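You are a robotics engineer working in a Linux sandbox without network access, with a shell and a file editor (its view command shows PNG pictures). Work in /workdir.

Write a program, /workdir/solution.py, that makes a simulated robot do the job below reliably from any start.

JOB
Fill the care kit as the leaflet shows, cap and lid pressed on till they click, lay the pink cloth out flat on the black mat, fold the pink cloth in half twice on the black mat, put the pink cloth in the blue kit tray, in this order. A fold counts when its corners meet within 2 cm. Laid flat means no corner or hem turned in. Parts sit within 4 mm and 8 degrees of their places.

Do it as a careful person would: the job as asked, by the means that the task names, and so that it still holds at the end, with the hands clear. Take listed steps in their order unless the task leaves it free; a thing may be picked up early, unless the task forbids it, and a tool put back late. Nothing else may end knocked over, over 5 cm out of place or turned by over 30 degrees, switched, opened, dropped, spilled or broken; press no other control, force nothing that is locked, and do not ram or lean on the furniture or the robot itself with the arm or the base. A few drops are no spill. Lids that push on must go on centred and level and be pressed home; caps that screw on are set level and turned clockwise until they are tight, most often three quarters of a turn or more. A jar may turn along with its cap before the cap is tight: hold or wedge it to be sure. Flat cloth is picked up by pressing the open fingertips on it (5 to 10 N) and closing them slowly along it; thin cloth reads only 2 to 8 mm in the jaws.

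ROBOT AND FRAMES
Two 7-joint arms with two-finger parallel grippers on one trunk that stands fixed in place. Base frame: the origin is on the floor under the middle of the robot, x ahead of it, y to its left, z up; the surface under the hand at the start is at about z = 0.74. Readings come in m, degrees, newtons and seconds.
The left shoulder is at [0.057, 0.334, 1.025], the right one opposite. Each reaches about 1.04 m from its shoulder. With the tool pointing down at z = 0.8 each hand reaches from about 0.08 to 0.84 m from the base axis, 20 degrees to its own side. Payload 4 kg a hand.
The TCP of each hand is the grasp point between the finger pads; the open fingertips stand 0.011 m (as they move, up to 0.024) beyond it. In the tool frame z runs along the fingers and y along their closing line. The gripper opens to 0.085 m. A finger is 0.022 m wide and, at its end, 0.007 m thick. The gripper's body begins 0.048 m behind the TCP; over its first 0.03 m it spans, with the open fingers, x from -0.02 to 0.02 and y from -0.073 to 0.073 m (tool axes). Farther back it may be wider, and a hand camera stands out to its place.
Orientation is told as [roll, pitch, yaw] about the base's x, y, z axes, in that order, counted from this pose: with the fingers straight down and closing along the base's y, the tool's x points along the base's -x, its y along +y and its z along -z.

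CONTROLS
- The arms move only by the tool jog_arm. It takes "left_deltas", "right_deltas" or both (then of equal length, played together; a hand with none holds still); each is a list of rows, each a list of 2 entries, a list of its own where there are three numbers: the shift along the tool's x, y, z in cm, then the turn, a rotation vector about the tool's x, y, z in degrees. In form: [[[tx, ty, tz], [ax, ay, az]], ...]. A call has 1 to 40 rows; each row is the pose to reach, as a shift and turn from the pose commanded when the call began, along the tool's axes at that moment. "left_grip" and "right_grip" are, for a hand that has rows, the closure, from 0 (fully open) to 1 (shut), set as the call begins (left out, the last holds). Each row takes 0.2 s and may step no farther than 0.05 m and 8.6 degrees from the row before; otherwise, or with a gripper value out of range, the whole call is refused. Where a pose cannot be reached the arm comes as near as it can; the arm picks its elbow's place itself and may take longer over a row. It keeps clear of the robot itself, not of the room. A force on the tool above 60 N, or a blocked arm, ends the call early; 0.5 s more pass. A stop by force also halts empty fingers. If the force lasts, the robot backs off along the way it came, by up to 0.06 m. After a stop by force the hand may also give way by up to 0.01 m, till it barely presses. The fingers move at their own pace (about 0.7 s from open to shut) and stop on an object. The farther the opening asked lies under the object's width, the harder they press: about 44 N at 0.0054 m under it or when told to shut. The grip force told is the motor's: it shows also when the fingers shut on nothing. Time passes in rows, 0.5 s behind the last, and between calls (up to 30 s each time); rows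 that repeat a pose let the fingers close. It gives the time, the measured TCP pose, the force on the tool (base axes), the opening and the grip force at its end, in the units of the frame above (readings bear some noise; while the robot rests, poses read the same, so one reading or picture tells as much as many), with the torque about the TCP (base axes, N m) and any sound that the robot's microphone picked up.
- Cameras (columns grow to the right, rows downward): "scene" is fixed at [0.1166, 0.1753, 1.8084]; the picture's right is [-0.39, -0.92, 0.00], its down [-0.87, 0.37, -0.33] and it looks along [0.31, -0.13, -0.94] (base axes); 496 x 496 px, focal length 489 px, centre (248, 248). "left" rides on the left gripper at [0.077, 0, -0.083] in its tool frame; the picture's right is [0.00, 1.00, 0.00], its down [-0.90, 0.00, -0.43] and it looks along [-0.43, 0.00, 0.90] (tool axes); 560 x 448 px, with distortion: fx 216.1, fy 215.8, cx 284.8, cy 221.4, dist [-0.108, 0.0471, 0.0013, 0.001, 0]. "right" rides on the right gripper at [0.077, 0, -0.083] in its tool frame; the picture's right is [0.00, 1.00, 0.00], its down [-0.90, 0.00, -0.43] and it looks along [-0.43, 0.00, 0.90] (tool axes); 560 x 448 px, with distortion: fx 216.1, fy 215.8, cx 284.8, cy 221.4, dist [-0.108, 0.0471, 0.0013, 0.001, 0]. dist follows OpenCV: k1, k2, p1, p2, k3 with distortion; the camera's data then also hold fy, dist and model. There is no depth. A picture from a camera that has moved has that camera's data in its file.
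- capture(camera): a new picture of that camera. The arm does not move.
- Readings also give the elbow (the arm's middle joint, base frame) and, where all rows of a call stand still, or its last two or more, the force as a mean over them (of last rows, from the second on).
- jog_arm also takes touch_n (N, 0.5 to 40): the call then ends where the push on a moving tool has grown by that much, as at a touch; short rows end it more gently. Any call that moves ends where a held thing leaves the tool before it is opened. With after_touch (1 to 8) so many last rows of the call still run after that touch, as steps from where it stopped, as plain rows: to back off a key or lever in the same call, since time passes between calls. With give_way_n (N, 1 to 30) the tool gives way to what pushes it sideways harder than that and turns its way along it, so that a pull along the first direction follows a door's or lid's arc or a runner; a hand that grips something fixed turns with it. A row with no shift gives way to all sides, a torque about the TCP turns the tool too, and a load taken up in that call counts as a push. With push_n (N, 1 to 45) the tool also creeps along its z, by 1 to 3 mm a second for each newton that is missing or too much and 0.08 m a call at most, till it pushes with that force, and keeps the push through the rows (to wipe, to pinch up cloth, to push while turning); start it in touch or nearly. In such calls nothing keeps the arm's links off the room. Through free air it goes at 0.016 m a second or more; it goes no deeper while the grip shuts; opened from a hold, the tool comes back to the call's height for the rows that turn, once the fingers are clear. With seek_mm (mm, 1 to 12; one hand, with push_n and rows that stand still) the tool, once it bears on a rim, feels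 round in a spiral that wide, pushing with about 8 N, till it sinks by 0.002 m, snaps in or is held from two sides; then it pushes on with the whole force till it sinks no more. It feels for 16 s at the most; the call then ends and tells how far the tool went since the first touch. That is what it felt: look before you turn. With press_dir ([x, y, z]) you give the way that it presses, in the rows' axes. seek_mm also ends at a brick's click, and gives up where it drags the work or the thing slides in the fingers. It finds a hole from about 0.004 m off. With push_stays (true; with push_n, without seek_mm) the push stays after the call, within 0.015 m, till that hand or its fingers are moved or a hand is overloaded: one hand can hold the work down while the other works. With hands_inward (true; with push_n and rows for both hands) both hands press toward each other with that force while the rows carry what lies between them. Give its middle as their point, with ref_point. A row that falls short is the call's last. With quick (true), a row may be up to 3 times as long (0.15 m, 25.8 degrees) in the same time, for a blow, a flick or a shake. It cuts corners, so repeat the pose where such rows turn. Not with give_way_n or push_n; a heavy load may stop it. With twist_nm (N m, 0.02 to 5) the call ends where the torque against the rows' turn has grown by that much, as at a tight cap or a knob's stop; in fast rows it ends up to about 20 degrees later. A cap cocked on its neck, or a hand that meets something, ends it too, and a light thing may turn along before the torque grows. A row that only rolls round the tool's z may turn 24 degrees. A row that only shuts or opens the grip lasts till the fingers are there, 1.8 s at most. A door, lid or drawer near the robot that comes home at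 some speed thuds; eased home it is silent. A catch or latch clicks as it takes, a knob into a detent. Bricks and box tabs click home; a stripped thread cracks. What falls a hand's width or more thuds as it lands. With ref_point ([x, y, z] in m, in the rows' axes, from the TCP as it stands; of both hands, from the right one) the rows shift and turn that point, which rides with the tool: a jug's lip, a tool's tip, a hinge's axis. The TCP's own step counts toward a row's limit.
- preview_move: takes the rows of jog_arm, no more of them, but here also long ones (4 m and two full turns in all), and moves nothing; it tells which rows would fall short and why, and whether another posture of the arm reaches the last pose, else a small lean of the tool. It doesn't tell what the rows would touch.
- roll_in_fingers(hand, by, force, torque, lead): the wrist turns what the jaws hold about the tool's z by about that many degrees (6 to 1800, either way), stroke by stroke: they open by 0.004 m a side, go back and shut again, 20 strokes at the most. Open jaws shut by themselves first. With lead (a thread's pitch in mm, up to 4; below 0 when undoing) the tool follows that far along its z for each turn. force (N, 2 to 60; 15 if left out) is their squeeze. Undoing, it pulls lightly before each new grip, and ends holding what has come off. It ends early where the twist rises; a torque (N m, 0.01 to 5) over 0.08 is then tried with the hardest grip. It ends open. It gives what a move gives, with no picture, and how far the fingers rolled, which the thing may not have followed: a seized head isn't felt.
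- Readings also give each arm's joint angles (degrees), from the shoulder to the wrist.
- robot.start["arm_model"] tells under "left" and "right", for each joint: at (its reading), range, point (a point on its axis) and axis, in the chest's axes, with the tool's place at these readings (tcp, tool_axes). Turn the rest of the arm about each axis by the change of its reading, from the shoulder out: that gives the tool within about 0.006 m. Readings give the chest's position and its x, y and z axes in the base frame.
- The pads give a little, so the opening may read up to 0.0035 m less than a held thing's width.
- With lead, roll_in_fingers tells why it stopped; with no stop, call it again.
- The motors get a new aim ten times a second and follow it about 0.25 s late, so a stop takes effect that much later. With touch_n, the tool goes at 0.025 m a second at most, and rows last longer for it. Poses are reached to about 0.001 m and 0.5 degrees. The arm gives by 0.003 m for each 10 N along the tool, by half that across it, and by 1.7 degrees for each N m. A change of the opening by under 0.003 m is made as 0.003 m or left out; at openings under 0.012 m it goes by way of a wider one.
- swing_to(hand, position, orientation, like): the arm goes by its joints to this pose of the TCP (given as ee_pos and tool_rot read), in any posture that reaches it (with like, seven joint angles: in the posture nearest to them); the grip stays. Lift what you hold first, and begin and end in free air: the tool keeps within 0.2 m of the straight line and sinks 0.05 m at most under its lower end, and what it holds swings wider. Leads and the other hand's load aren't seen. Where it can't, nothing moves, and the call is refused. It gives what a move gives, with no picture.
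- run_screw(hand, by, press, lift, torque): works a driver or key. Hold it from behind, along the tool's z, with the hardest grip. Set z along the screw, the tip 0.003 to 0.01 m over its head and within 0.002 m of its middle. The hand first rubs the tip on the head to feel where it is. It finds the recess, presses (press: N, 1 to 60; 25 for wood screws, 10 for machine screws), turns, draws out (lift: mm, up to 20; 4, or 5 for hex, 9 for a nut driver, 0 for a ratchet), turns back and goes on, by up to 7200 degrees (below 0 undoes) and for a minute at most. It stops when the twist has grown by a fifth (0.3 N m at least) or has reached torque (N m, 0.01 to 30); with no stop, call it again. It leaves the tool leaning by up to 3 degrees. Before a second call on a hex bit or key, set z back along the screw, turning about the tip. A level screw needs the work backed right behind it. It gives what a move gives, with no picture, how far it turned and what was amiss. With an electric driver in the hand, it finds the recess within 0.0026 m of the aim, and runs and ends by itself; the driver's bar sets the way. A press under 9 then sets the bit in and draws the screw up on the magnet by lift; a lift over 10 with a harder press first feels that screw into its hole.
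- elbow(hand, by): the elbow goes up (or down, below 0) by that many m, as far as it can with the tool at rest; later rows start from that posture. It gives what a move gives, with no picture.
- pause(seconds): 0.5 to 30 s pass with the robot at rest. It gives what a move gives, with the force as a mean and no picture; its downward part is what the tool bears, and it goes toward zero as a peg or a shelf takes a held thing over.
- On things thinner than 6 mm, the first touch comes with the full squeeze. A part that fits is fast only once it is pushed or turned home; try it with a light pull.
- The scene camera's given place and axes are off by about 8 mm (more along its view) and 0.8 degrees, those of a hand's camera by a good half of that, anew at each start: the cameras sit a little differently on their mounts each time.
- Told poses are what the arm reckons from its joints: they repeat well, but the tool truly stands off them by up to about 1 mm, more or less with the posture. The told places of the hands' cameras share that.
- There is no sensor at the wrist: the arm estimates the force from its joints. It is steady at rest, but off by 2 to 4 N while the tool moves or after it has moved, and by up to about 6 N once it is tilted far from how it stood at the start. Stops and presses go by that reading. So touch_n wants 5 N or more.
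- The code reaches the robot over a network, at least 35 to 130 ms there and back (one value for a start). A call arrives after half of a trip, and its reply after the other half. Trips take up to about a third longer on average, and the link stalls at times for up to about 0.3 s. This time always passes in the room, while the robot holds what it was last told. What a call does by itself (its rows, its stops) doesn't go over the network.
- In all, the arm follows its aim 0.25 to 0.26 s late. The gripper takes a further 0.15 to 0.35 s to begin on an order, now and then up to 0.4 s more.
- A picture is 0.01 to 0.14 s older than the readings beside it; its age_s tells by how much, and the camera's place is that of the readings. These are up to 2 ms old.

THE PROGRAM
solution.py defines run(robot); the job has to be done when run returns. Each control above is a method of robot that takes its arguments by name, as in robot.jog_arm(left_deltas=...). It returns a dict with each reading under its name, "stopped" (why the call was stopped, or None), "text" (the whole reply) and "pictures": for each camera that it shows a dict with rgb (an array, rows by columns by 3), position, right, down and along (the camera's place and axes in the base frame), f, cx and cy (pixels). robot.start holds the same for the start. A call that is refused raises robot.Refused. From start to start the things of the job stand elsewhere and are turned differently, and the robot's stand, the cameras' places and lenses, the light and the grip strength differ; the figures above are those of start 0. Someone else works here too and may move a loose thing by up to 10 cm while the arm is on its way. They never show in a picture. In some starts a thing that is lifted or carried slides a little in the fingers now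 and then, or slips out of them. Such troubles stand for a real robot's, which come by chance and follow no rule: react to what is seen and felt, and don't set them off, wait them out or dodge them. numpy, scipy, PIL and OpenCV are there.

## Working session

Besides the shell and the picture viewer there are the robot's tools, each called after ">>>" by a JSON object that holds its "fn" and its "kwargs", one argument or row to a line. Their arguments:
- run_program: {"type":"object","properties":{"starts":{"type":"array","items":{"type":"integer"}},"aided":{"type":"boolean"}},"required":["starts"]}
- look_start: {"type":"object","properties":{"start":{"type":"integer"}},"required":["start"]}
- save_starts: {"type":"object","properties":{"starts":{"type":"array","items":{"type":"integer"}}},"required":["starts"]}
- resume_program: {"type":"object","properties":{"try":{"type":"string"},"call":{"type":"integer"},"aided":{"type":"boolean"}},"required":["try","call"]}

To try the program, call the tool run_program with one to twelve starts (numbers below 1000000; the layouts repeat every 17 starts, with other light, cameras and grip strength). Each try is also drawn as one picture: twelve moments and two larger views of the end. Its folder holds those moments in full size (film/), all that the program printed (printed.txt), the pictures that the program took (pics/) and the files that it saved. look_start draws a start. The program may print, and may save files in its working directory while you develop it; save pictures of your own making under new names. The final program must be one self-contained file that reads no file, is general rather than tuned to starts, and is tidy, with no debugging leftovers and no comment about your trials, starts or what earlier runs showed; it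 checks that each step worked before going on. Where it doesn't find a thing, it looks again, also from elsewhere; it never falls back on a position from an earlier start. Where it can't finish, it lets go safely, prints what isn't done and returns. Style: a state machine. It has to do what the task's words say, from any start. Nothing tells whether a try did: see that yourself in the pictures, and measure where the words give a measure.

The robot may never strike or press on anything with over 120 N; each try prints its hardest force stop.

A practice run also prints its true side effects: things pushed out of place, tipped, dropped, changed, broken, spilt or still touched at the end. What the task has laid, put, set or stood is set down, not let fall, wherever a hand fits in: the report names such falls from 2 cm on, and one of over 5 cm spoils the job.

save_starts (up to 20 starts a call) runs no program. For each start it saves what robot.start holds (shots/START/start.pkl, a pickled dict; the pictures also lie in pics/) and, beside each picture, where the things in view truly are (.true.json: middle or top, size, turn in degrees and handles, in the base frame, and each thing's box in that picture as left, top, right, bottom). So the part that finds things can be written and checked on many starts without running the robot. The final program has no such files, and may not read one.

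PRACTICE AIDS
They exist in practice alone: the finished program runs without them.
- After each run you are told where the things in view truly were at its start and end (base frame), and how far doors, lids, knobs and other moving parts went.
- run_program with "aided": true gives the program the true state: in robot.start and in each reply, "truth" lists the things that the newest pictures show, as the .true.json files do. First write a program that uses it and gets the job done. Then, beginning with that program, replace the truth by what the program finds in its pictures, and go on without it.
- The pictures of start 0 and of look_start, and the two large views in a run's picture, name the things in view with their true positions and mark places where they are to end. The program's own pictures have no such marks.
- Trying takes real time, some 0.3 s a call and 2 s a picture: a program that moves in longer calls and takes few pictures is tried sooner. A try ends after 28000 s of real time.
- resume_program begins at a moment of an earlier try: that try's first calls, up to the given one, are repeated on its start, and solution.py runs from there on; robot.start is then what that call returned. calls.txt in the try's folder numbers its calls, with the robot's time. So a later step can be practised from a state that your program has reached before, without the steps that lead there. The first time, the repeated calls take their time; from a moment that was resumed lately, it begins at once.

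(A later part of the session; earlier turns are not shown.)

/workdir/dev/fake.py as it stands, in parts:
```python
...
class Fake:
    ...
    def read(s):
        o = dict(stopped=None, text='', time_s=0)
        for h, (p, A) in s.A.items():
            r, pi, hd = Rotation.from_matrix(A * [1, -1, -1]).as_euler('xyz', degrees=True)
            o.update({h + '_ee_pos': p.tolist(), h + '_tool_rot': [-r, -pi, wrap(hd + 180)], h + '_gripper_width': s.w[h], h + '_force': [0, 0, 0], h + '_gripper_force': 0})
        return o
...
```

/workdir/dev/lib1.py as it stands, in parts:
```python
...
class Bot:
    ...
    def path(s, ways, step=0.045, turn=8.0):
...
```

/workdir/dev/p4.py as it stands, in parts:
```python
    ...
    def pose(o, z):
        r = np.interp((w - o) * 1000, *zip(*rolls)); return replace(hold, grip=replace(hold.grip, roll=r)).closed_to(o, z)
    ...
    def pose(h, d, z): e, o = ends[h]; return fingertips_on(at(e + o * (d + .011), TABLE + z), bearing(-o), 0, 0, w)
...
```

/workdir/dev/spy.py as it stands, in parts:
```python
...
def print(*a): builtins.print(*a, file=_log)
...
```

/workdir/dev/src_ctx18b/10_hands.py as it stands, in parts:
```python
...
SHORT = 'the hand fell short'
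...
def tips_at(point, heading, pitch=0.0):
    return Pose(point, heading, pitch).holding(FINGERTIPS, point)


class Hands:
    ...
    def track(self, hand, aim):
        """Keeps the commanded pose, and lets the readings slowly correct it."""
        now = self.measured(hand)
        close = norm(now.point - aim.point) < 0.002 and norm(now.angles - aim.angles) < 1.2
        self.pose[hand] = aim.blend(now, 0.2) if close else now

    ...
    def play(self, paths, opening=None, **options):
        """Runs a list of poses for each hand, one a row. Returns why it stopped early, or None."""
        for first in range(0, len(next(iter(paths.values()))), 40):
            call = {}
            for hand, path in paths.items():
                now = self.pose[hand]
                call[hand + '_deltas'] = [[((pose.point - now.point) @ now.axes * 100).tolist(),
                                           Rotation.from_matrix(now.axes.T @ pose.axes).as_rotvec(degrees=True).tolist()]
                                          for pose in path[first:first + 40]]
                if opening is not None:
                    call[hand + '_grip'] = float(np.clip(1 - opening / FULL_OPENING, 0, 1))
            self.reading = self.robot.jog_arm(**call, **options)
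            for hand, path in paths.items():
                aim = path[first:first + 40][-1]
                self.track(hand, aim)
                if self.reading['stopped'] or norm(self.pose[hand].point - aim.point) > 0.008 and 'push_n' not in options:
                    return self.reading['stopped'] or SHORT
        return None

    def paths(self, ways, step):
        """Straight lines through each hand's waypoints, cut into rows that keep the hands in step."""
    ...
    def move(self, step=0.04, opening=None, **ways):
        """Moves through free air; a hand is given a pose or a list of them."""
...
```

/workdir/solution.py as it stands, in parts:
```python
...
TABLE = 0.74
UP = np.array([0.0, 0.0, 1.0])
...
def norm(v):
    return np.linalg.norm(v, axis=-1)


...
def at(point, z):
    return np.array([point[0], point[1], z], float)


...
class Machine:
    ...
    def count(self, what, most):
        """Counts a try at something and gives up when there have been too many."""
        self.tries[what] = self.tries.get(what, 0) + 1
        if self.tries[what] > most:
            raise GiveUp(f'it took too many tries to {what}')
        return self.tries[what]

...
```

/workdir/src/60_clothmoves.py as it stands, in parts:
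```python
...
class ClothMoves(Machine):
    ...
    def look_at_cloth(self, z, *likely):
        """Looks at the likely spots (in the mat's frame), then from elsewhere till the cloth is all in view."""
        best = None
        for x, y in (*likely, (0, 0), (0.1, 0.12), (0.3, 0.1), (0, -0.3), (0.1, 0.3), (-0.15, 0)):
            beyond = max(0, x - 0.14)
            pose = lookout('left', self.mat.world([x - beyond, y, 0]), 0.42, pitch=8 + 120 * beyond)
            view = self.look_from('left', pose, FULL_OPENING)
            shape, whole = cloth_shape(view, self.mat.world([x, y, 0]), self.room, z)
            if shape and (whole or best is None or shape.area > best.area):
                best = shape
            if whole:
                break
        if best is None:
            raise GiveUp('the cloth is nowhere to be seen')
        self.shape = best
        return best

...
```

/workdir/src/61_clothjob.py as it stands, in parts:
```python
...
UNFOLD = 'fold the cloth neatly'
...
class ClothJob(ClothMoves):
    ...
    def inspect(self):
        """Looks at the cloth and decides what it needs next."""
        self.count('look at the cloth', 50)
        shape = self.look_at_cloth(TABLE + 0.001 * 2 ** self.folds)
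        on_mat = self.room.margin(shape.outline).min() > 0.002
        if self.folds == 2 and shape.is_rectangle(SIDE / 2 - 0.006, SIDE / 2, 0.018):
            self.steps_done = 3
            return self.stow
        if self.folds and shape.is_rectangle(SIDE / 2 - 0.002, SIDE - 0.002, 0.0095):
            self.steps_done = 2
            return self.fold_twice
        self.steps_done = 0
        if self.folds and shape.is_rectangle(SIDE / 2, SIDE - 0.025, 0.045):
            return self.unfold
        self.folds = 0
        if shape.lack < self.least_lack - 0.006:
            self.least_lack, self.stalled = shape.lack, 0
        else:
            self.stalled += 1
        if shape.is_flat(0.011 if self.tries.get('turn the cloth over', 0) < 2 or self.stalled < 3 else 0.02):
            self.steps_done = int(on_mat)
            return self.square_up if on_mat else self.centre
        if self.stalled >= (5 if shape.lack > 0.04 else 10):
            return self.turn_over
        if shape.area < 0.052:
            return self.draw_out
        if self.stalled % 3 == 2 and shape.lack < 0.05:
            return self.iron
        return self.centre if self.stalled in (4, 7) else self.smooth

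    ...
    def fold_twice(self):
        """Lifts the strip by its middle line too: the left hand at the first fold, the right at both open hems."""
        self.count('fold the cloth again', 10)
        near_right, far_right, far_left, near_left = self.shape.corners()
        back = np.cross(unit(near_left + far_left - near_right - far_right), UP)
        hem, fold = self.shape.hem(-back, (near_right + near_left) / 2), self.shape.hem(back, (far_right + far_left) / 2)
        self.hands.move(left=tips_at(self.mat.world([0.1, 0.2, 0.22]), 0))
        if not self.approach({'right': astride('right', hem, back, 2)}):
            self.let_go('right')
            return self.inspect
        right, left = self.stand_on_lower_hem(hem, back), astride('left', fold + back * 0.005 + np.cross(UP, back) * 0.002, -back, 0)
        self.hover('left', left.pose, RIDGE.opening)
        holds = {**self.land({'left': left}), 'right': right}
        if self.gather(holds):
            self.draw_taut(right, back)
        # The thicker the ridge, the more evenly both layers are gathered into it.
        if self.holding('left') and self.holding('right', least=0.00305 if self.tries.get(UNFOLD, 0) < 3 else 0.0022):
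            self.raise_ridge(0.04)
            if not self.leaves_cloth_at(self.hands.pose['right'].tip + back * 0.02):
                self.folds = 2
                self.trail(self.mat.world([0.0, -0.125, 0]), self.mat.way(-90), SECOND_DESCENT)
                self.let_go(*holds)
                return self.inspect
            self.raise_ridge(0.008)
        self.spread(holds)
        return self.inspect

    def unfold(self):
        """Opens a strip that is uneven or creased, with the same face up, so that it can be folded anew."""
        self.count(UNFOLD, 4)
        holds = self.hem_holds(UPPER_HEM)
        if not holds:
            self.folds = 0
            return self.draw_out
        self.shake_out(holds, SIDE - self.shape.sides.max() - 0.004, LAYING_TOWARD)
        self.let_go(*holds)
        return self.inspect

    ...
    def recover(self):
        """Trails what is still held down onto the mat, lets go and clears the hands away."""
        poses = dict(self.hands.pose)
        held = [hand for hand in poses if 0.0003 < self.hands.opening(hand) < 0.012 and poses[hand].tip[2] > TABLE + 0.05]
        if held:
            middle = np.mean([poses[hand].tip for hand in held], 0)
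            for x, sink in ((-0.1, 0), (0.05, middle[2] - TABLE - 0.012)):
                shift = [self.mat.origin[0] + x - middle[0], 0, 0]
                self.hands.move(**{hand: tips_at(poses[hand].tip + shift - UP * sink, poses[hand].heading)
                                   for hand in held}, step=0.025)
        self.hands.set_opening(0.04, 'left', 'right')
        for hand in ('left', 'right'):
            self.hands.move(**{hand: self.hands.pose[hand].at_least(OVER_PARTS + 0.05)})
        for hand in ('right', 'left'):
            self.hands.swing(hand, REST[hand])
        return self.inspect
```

View /workdir/v/m.png

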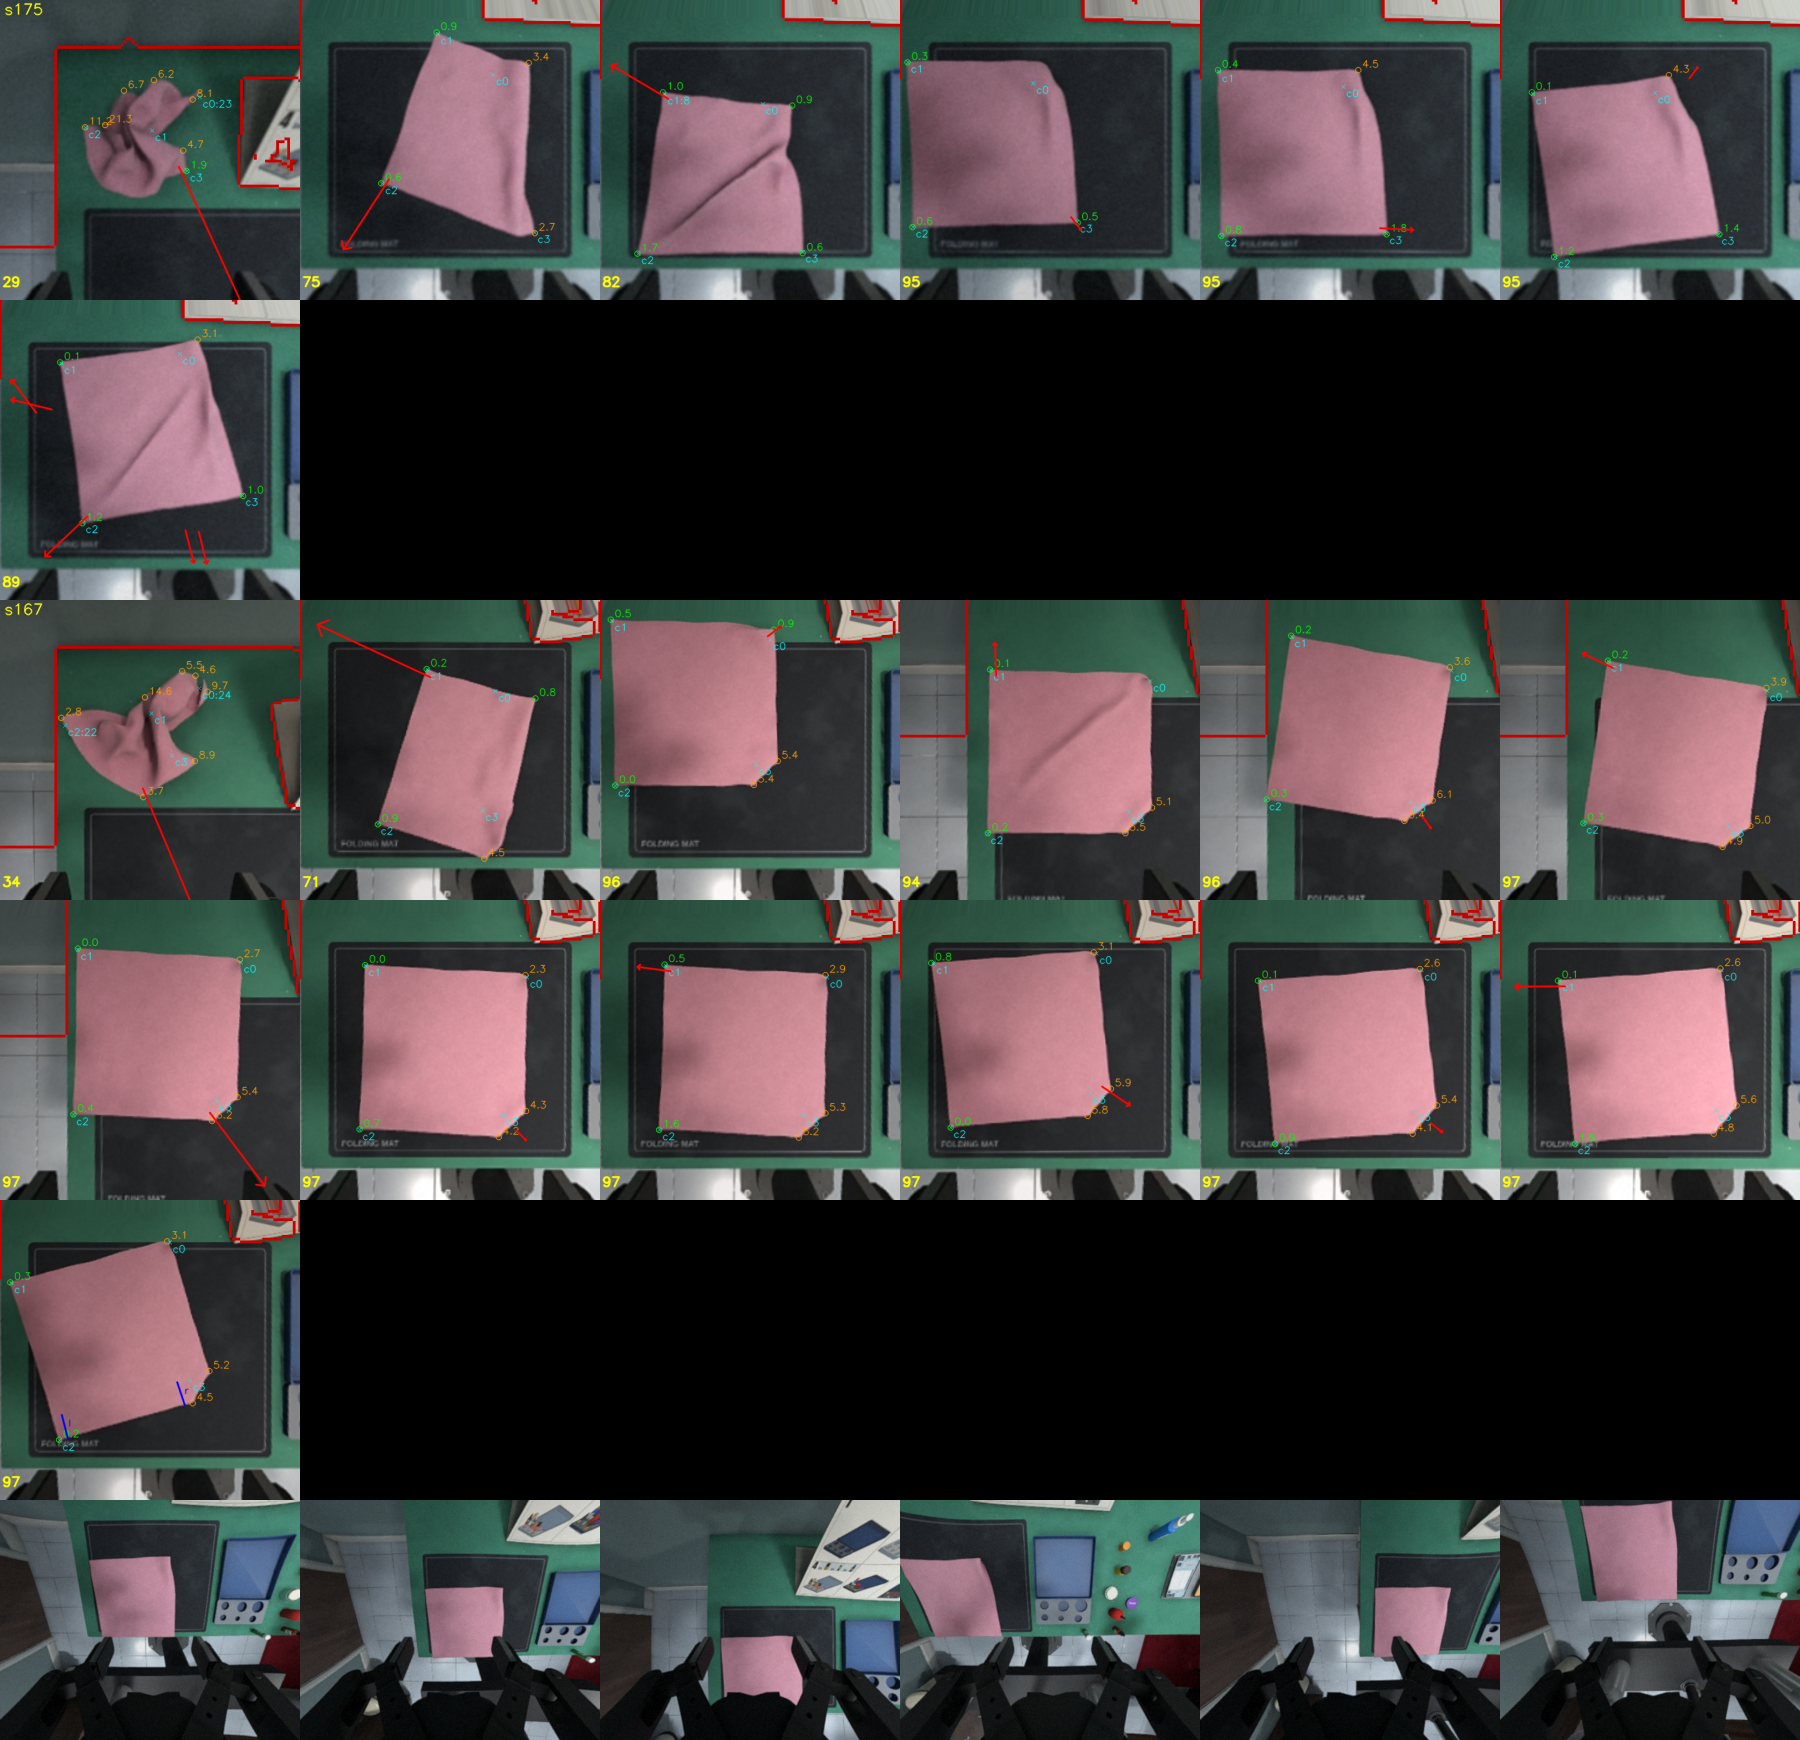

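```bash
cd /workdir && awk '/STATE fold_once t=347.5/{f=1} f' runs/097_start171/log.txt | grep -E '  #|STATE|Interr' | sed -n '14,24p' | cut -c1-460; grep -h 'out of reach' runs/09[1-7]*/log.txt | grep -o -E '(left|right) hand out of reach.*: [a-z][^;]*;' | sed -E 's/approached.*row [0-9]+: //' | sort | uniq -c
```

```text
  #170 t=372.5 {'left_grip': 1.0, 'right_grip': 1.0} l [593.0, 208.1, 767.0] [0.0, 0.1, 82.4] F=[0.2, -0.6, -0.8] w=2.3/4.7 r [557.2, -55.7, 767.9] [0.3, 0.1, -97.5] F=[0.3, 1.4, -0.1] w=2.0/40.7 
  #171 t=374.1 {} l [592.5, 208.3, 804.5] [-0.1, 0.1, 82.4] F=[0.6, 0.8, -1.8] w=2.3/4.4 r [557.6, -55.3, 804.4] [0.3, 0.1, -97.5] F=[-0.9, -0.6, -1.2] w=2.0/41.1 
  #172 t=376.2 {} l [592.8, 207.8, 929.7] [-0.1, 0.1, 82.4] F=[-0.7, -0.2, -2.6] w=2.3/4.5 r [558.1, -56.7, 920.5] [0.0, 0.3, -97.9] F=[-0.2, -0.1, 0.1] w=2.0/41.1 right hand out of reach, approached as far as the arm can: row 7 (row 7: joint 1 at its end (1 is at the shoulder); short by 0.009 m and 0.0 degrees)
  #173 t=378.8 {} l [411.7, 160.0, 932.4] [-0.1, 0.3, 89.9] F=[2.1, -7.5, 3.9] w=2.3/4.1 r [410.8, -99.7, 1044.1] [0.1, 0.6, -90.2] F=[0.9, 8.6, -4.1] w=2.0/41.1 
Interrupted: the hand fell short
STATE recover t=378.8 wall=1314
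  #174 t=380.2 {} l [481.5, 160.2, 932.0] [0.1, 0.3, 89.8] F=[-0.8, -7.3, 3.7] w=2.3/4.1 r [480.7, -99.2, 1044.3] [0.0, 0.1, -90.0] F=[-0.5, 5.4, -3.0] w=2.0/41.3 
  #175 t=383.2 {} l [623.0, 158.5, 765.7] [0.7, 0.9, 89.4] F=[-1.6, 0.3, 1.3] w=2.3/4.3 r [622.1, -105.1, 846.4] [-0.1, -0.2, -90.3] F=[0.7, -0.1, -1.1] w=2.0/40.3 stops so far: 1, the hardest at 77 N stopped in row 12 (left hand): the force on the tool passed its limit at 77 N (the readings are from after the stop); the commanded pose is now the measured one
Interrupted: stopped in row 12 (left hand): the force on the tool passed its limit at 77 N (the readings are from after the stop); the commanded pose is now the measured one
STATE recover t=383.2 wall=1335
  #176 t=384.3 {} r [622.4, -103.8, 847.3] [-0.1, -0.1, -90.2] F=[0.2, -0.2, 0.0] w=2.0/40.7 stops so far: 1, the hardest at 77 N
      2 left hand out of reach, joint 1 at its end (1 is at the shoulder);
      2 left hand out of reach, joint 6, 7 at its end (1 is at the shoulder);
      1 left hand out of reach, the arm would meet the other arm;
      1 right hand out of reach, joint 1 at its end (1 is at the shoulder);
      2 right hand out of reach, joint 4 at its end (1 is at the shoulder);
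     13 right hand out of reach, the arm would meet the other arm;
```

```bash
cd /workdir && cp -r src dev/src_ctx18c && python3 - <<'E'
def sub(p,*pairs):
    s=open(p).read()
    for a,b in pairs:
        assert s.count(a)==1,(a,s.count(a)); s=s.replace(a,b)
    open(p,'w').write(s)
sub('src/10_hands.py',('''            for hand, path in paths.items():
                aim = path[first:first + 40][-1]
                self.track(hand, aim)
                if self.reading['stopped'] or norm(self.pose[hand].point - aim.point) > 0.008 and 'push_n' not in options:
                    return self.reading['stopped'] or SHORT
''','''            aims = {hand: path[first:first + 40][-1] for hand, path in paths.items()}
            for hand, aim in aims.items():
                self.track(hand, aim)
            short = any(norm(self.pose[hand].point - aim.point) > 0.008 for hand, aim in aims.items())
            if self.reading['stopped'] or short and 'push_n' not in options:
                return self.reading['stopped'] or SHORT
'''))
sub('src/60_clothmoves.py',("(0, 0), (0.1, 0.12), (0.3, 0.1), (0, -0.3)","(0, 0), (0.1, 0.12), (-0.06, 0.04), (0.3, 0.1), (0, -0.3)"))
sub('src/61_clothjob.py',('''            for x, sink in ((-0.1, 0), (0.05, middle[2] - TABLE - 0.012)):
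                shift = [self.mat.origin[0] + x - middle[0], 0, 0]
                self.hands.move(**{hand: tips_at(poses[hand].tip + shift - UP * sink, poses[hand].heading)
''','''            for x, z in ((-0.1, middle[2]), (0.05, TABLE + 0.012)):
                shift = [self.mat.origin[0] + x - middle[0], 0, 0]
                self.hands.move(**{hand: tips_at(at(poses[hand].tip + shift, z), poses[hand].heading)
'''),("least=0.00305 if self.tries.get(UNFOLD, 0) < 3 else 0.0022","least=0.00285 if self.tries.get(UNFOLD, 0) < 2 else 0.0018"),
("self.count(UNFOLD, 4)","self.count(UNFOLD, 3)"),("self.count('fold the cloth again', 10)","self.count('fold the cloth again', 6)"),("self.count('look at the cloth', 50)","self.count('look at the cloth', 48)"))
E
dev/mk.sh && python3 /tmp/t4.py 2>&1 | tail -2 | cut -c1-200; python3 /tmp/t5.py 2>&1 | tail -1 | cut -c1-200
cat src/*.py > solution.py && python3 -m py_compile solution.py && python3 - <<'E'
import ast,re
s=open('/workdir/solution.py').read(); t=ast.parse(s)
names=[n.name for n in ast.walk(t) if isinstance(n,(ast.FunctionDef,ast.ClassDef))]+[x.id for n in t.body if isinstance(n,ast.Assign) for x in ast.walk(n.targets[0]) if isinstance(x,ast.Name)]+[a.asname or a.name for n in t.body if isinstance(n,(ast.Import,ast.ImportFrom)) for a in n.names]
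print('unused',[n for n in set(names) if len(re.findall(r'\b'+n+r'\b',s))<2 and n!='__init__'])
import builtins
stored={n.id for n in ast.walk(t) if isinstance(n,ast.Name) and not isinstance(n.ctx,ast.Load)}|{a.arg for a in ast.walk(t) if isinstance(a,ast.arg)}|set(names)|set(dir(builtins))|{h.name for h in ast.walk(t) if isinstance(h,ast.ExceptHandler)}
print('undefined',{n.id for n in ast.walk(t) if isinstance(n,ast.Name)}-stored); print(re.findall(r'truth|open\(|imwrite|pickle|SPY',s))
E
```

```text
   r n13 tip[408, -397, 288] 20,20,0 w30 
ok
0.432 0.08 0.24 [([90, 0, 0], 0, [-62, 64]), ([75, 0, 0], 0, [-66, -152])]
unused []
undefined set()
[]
```

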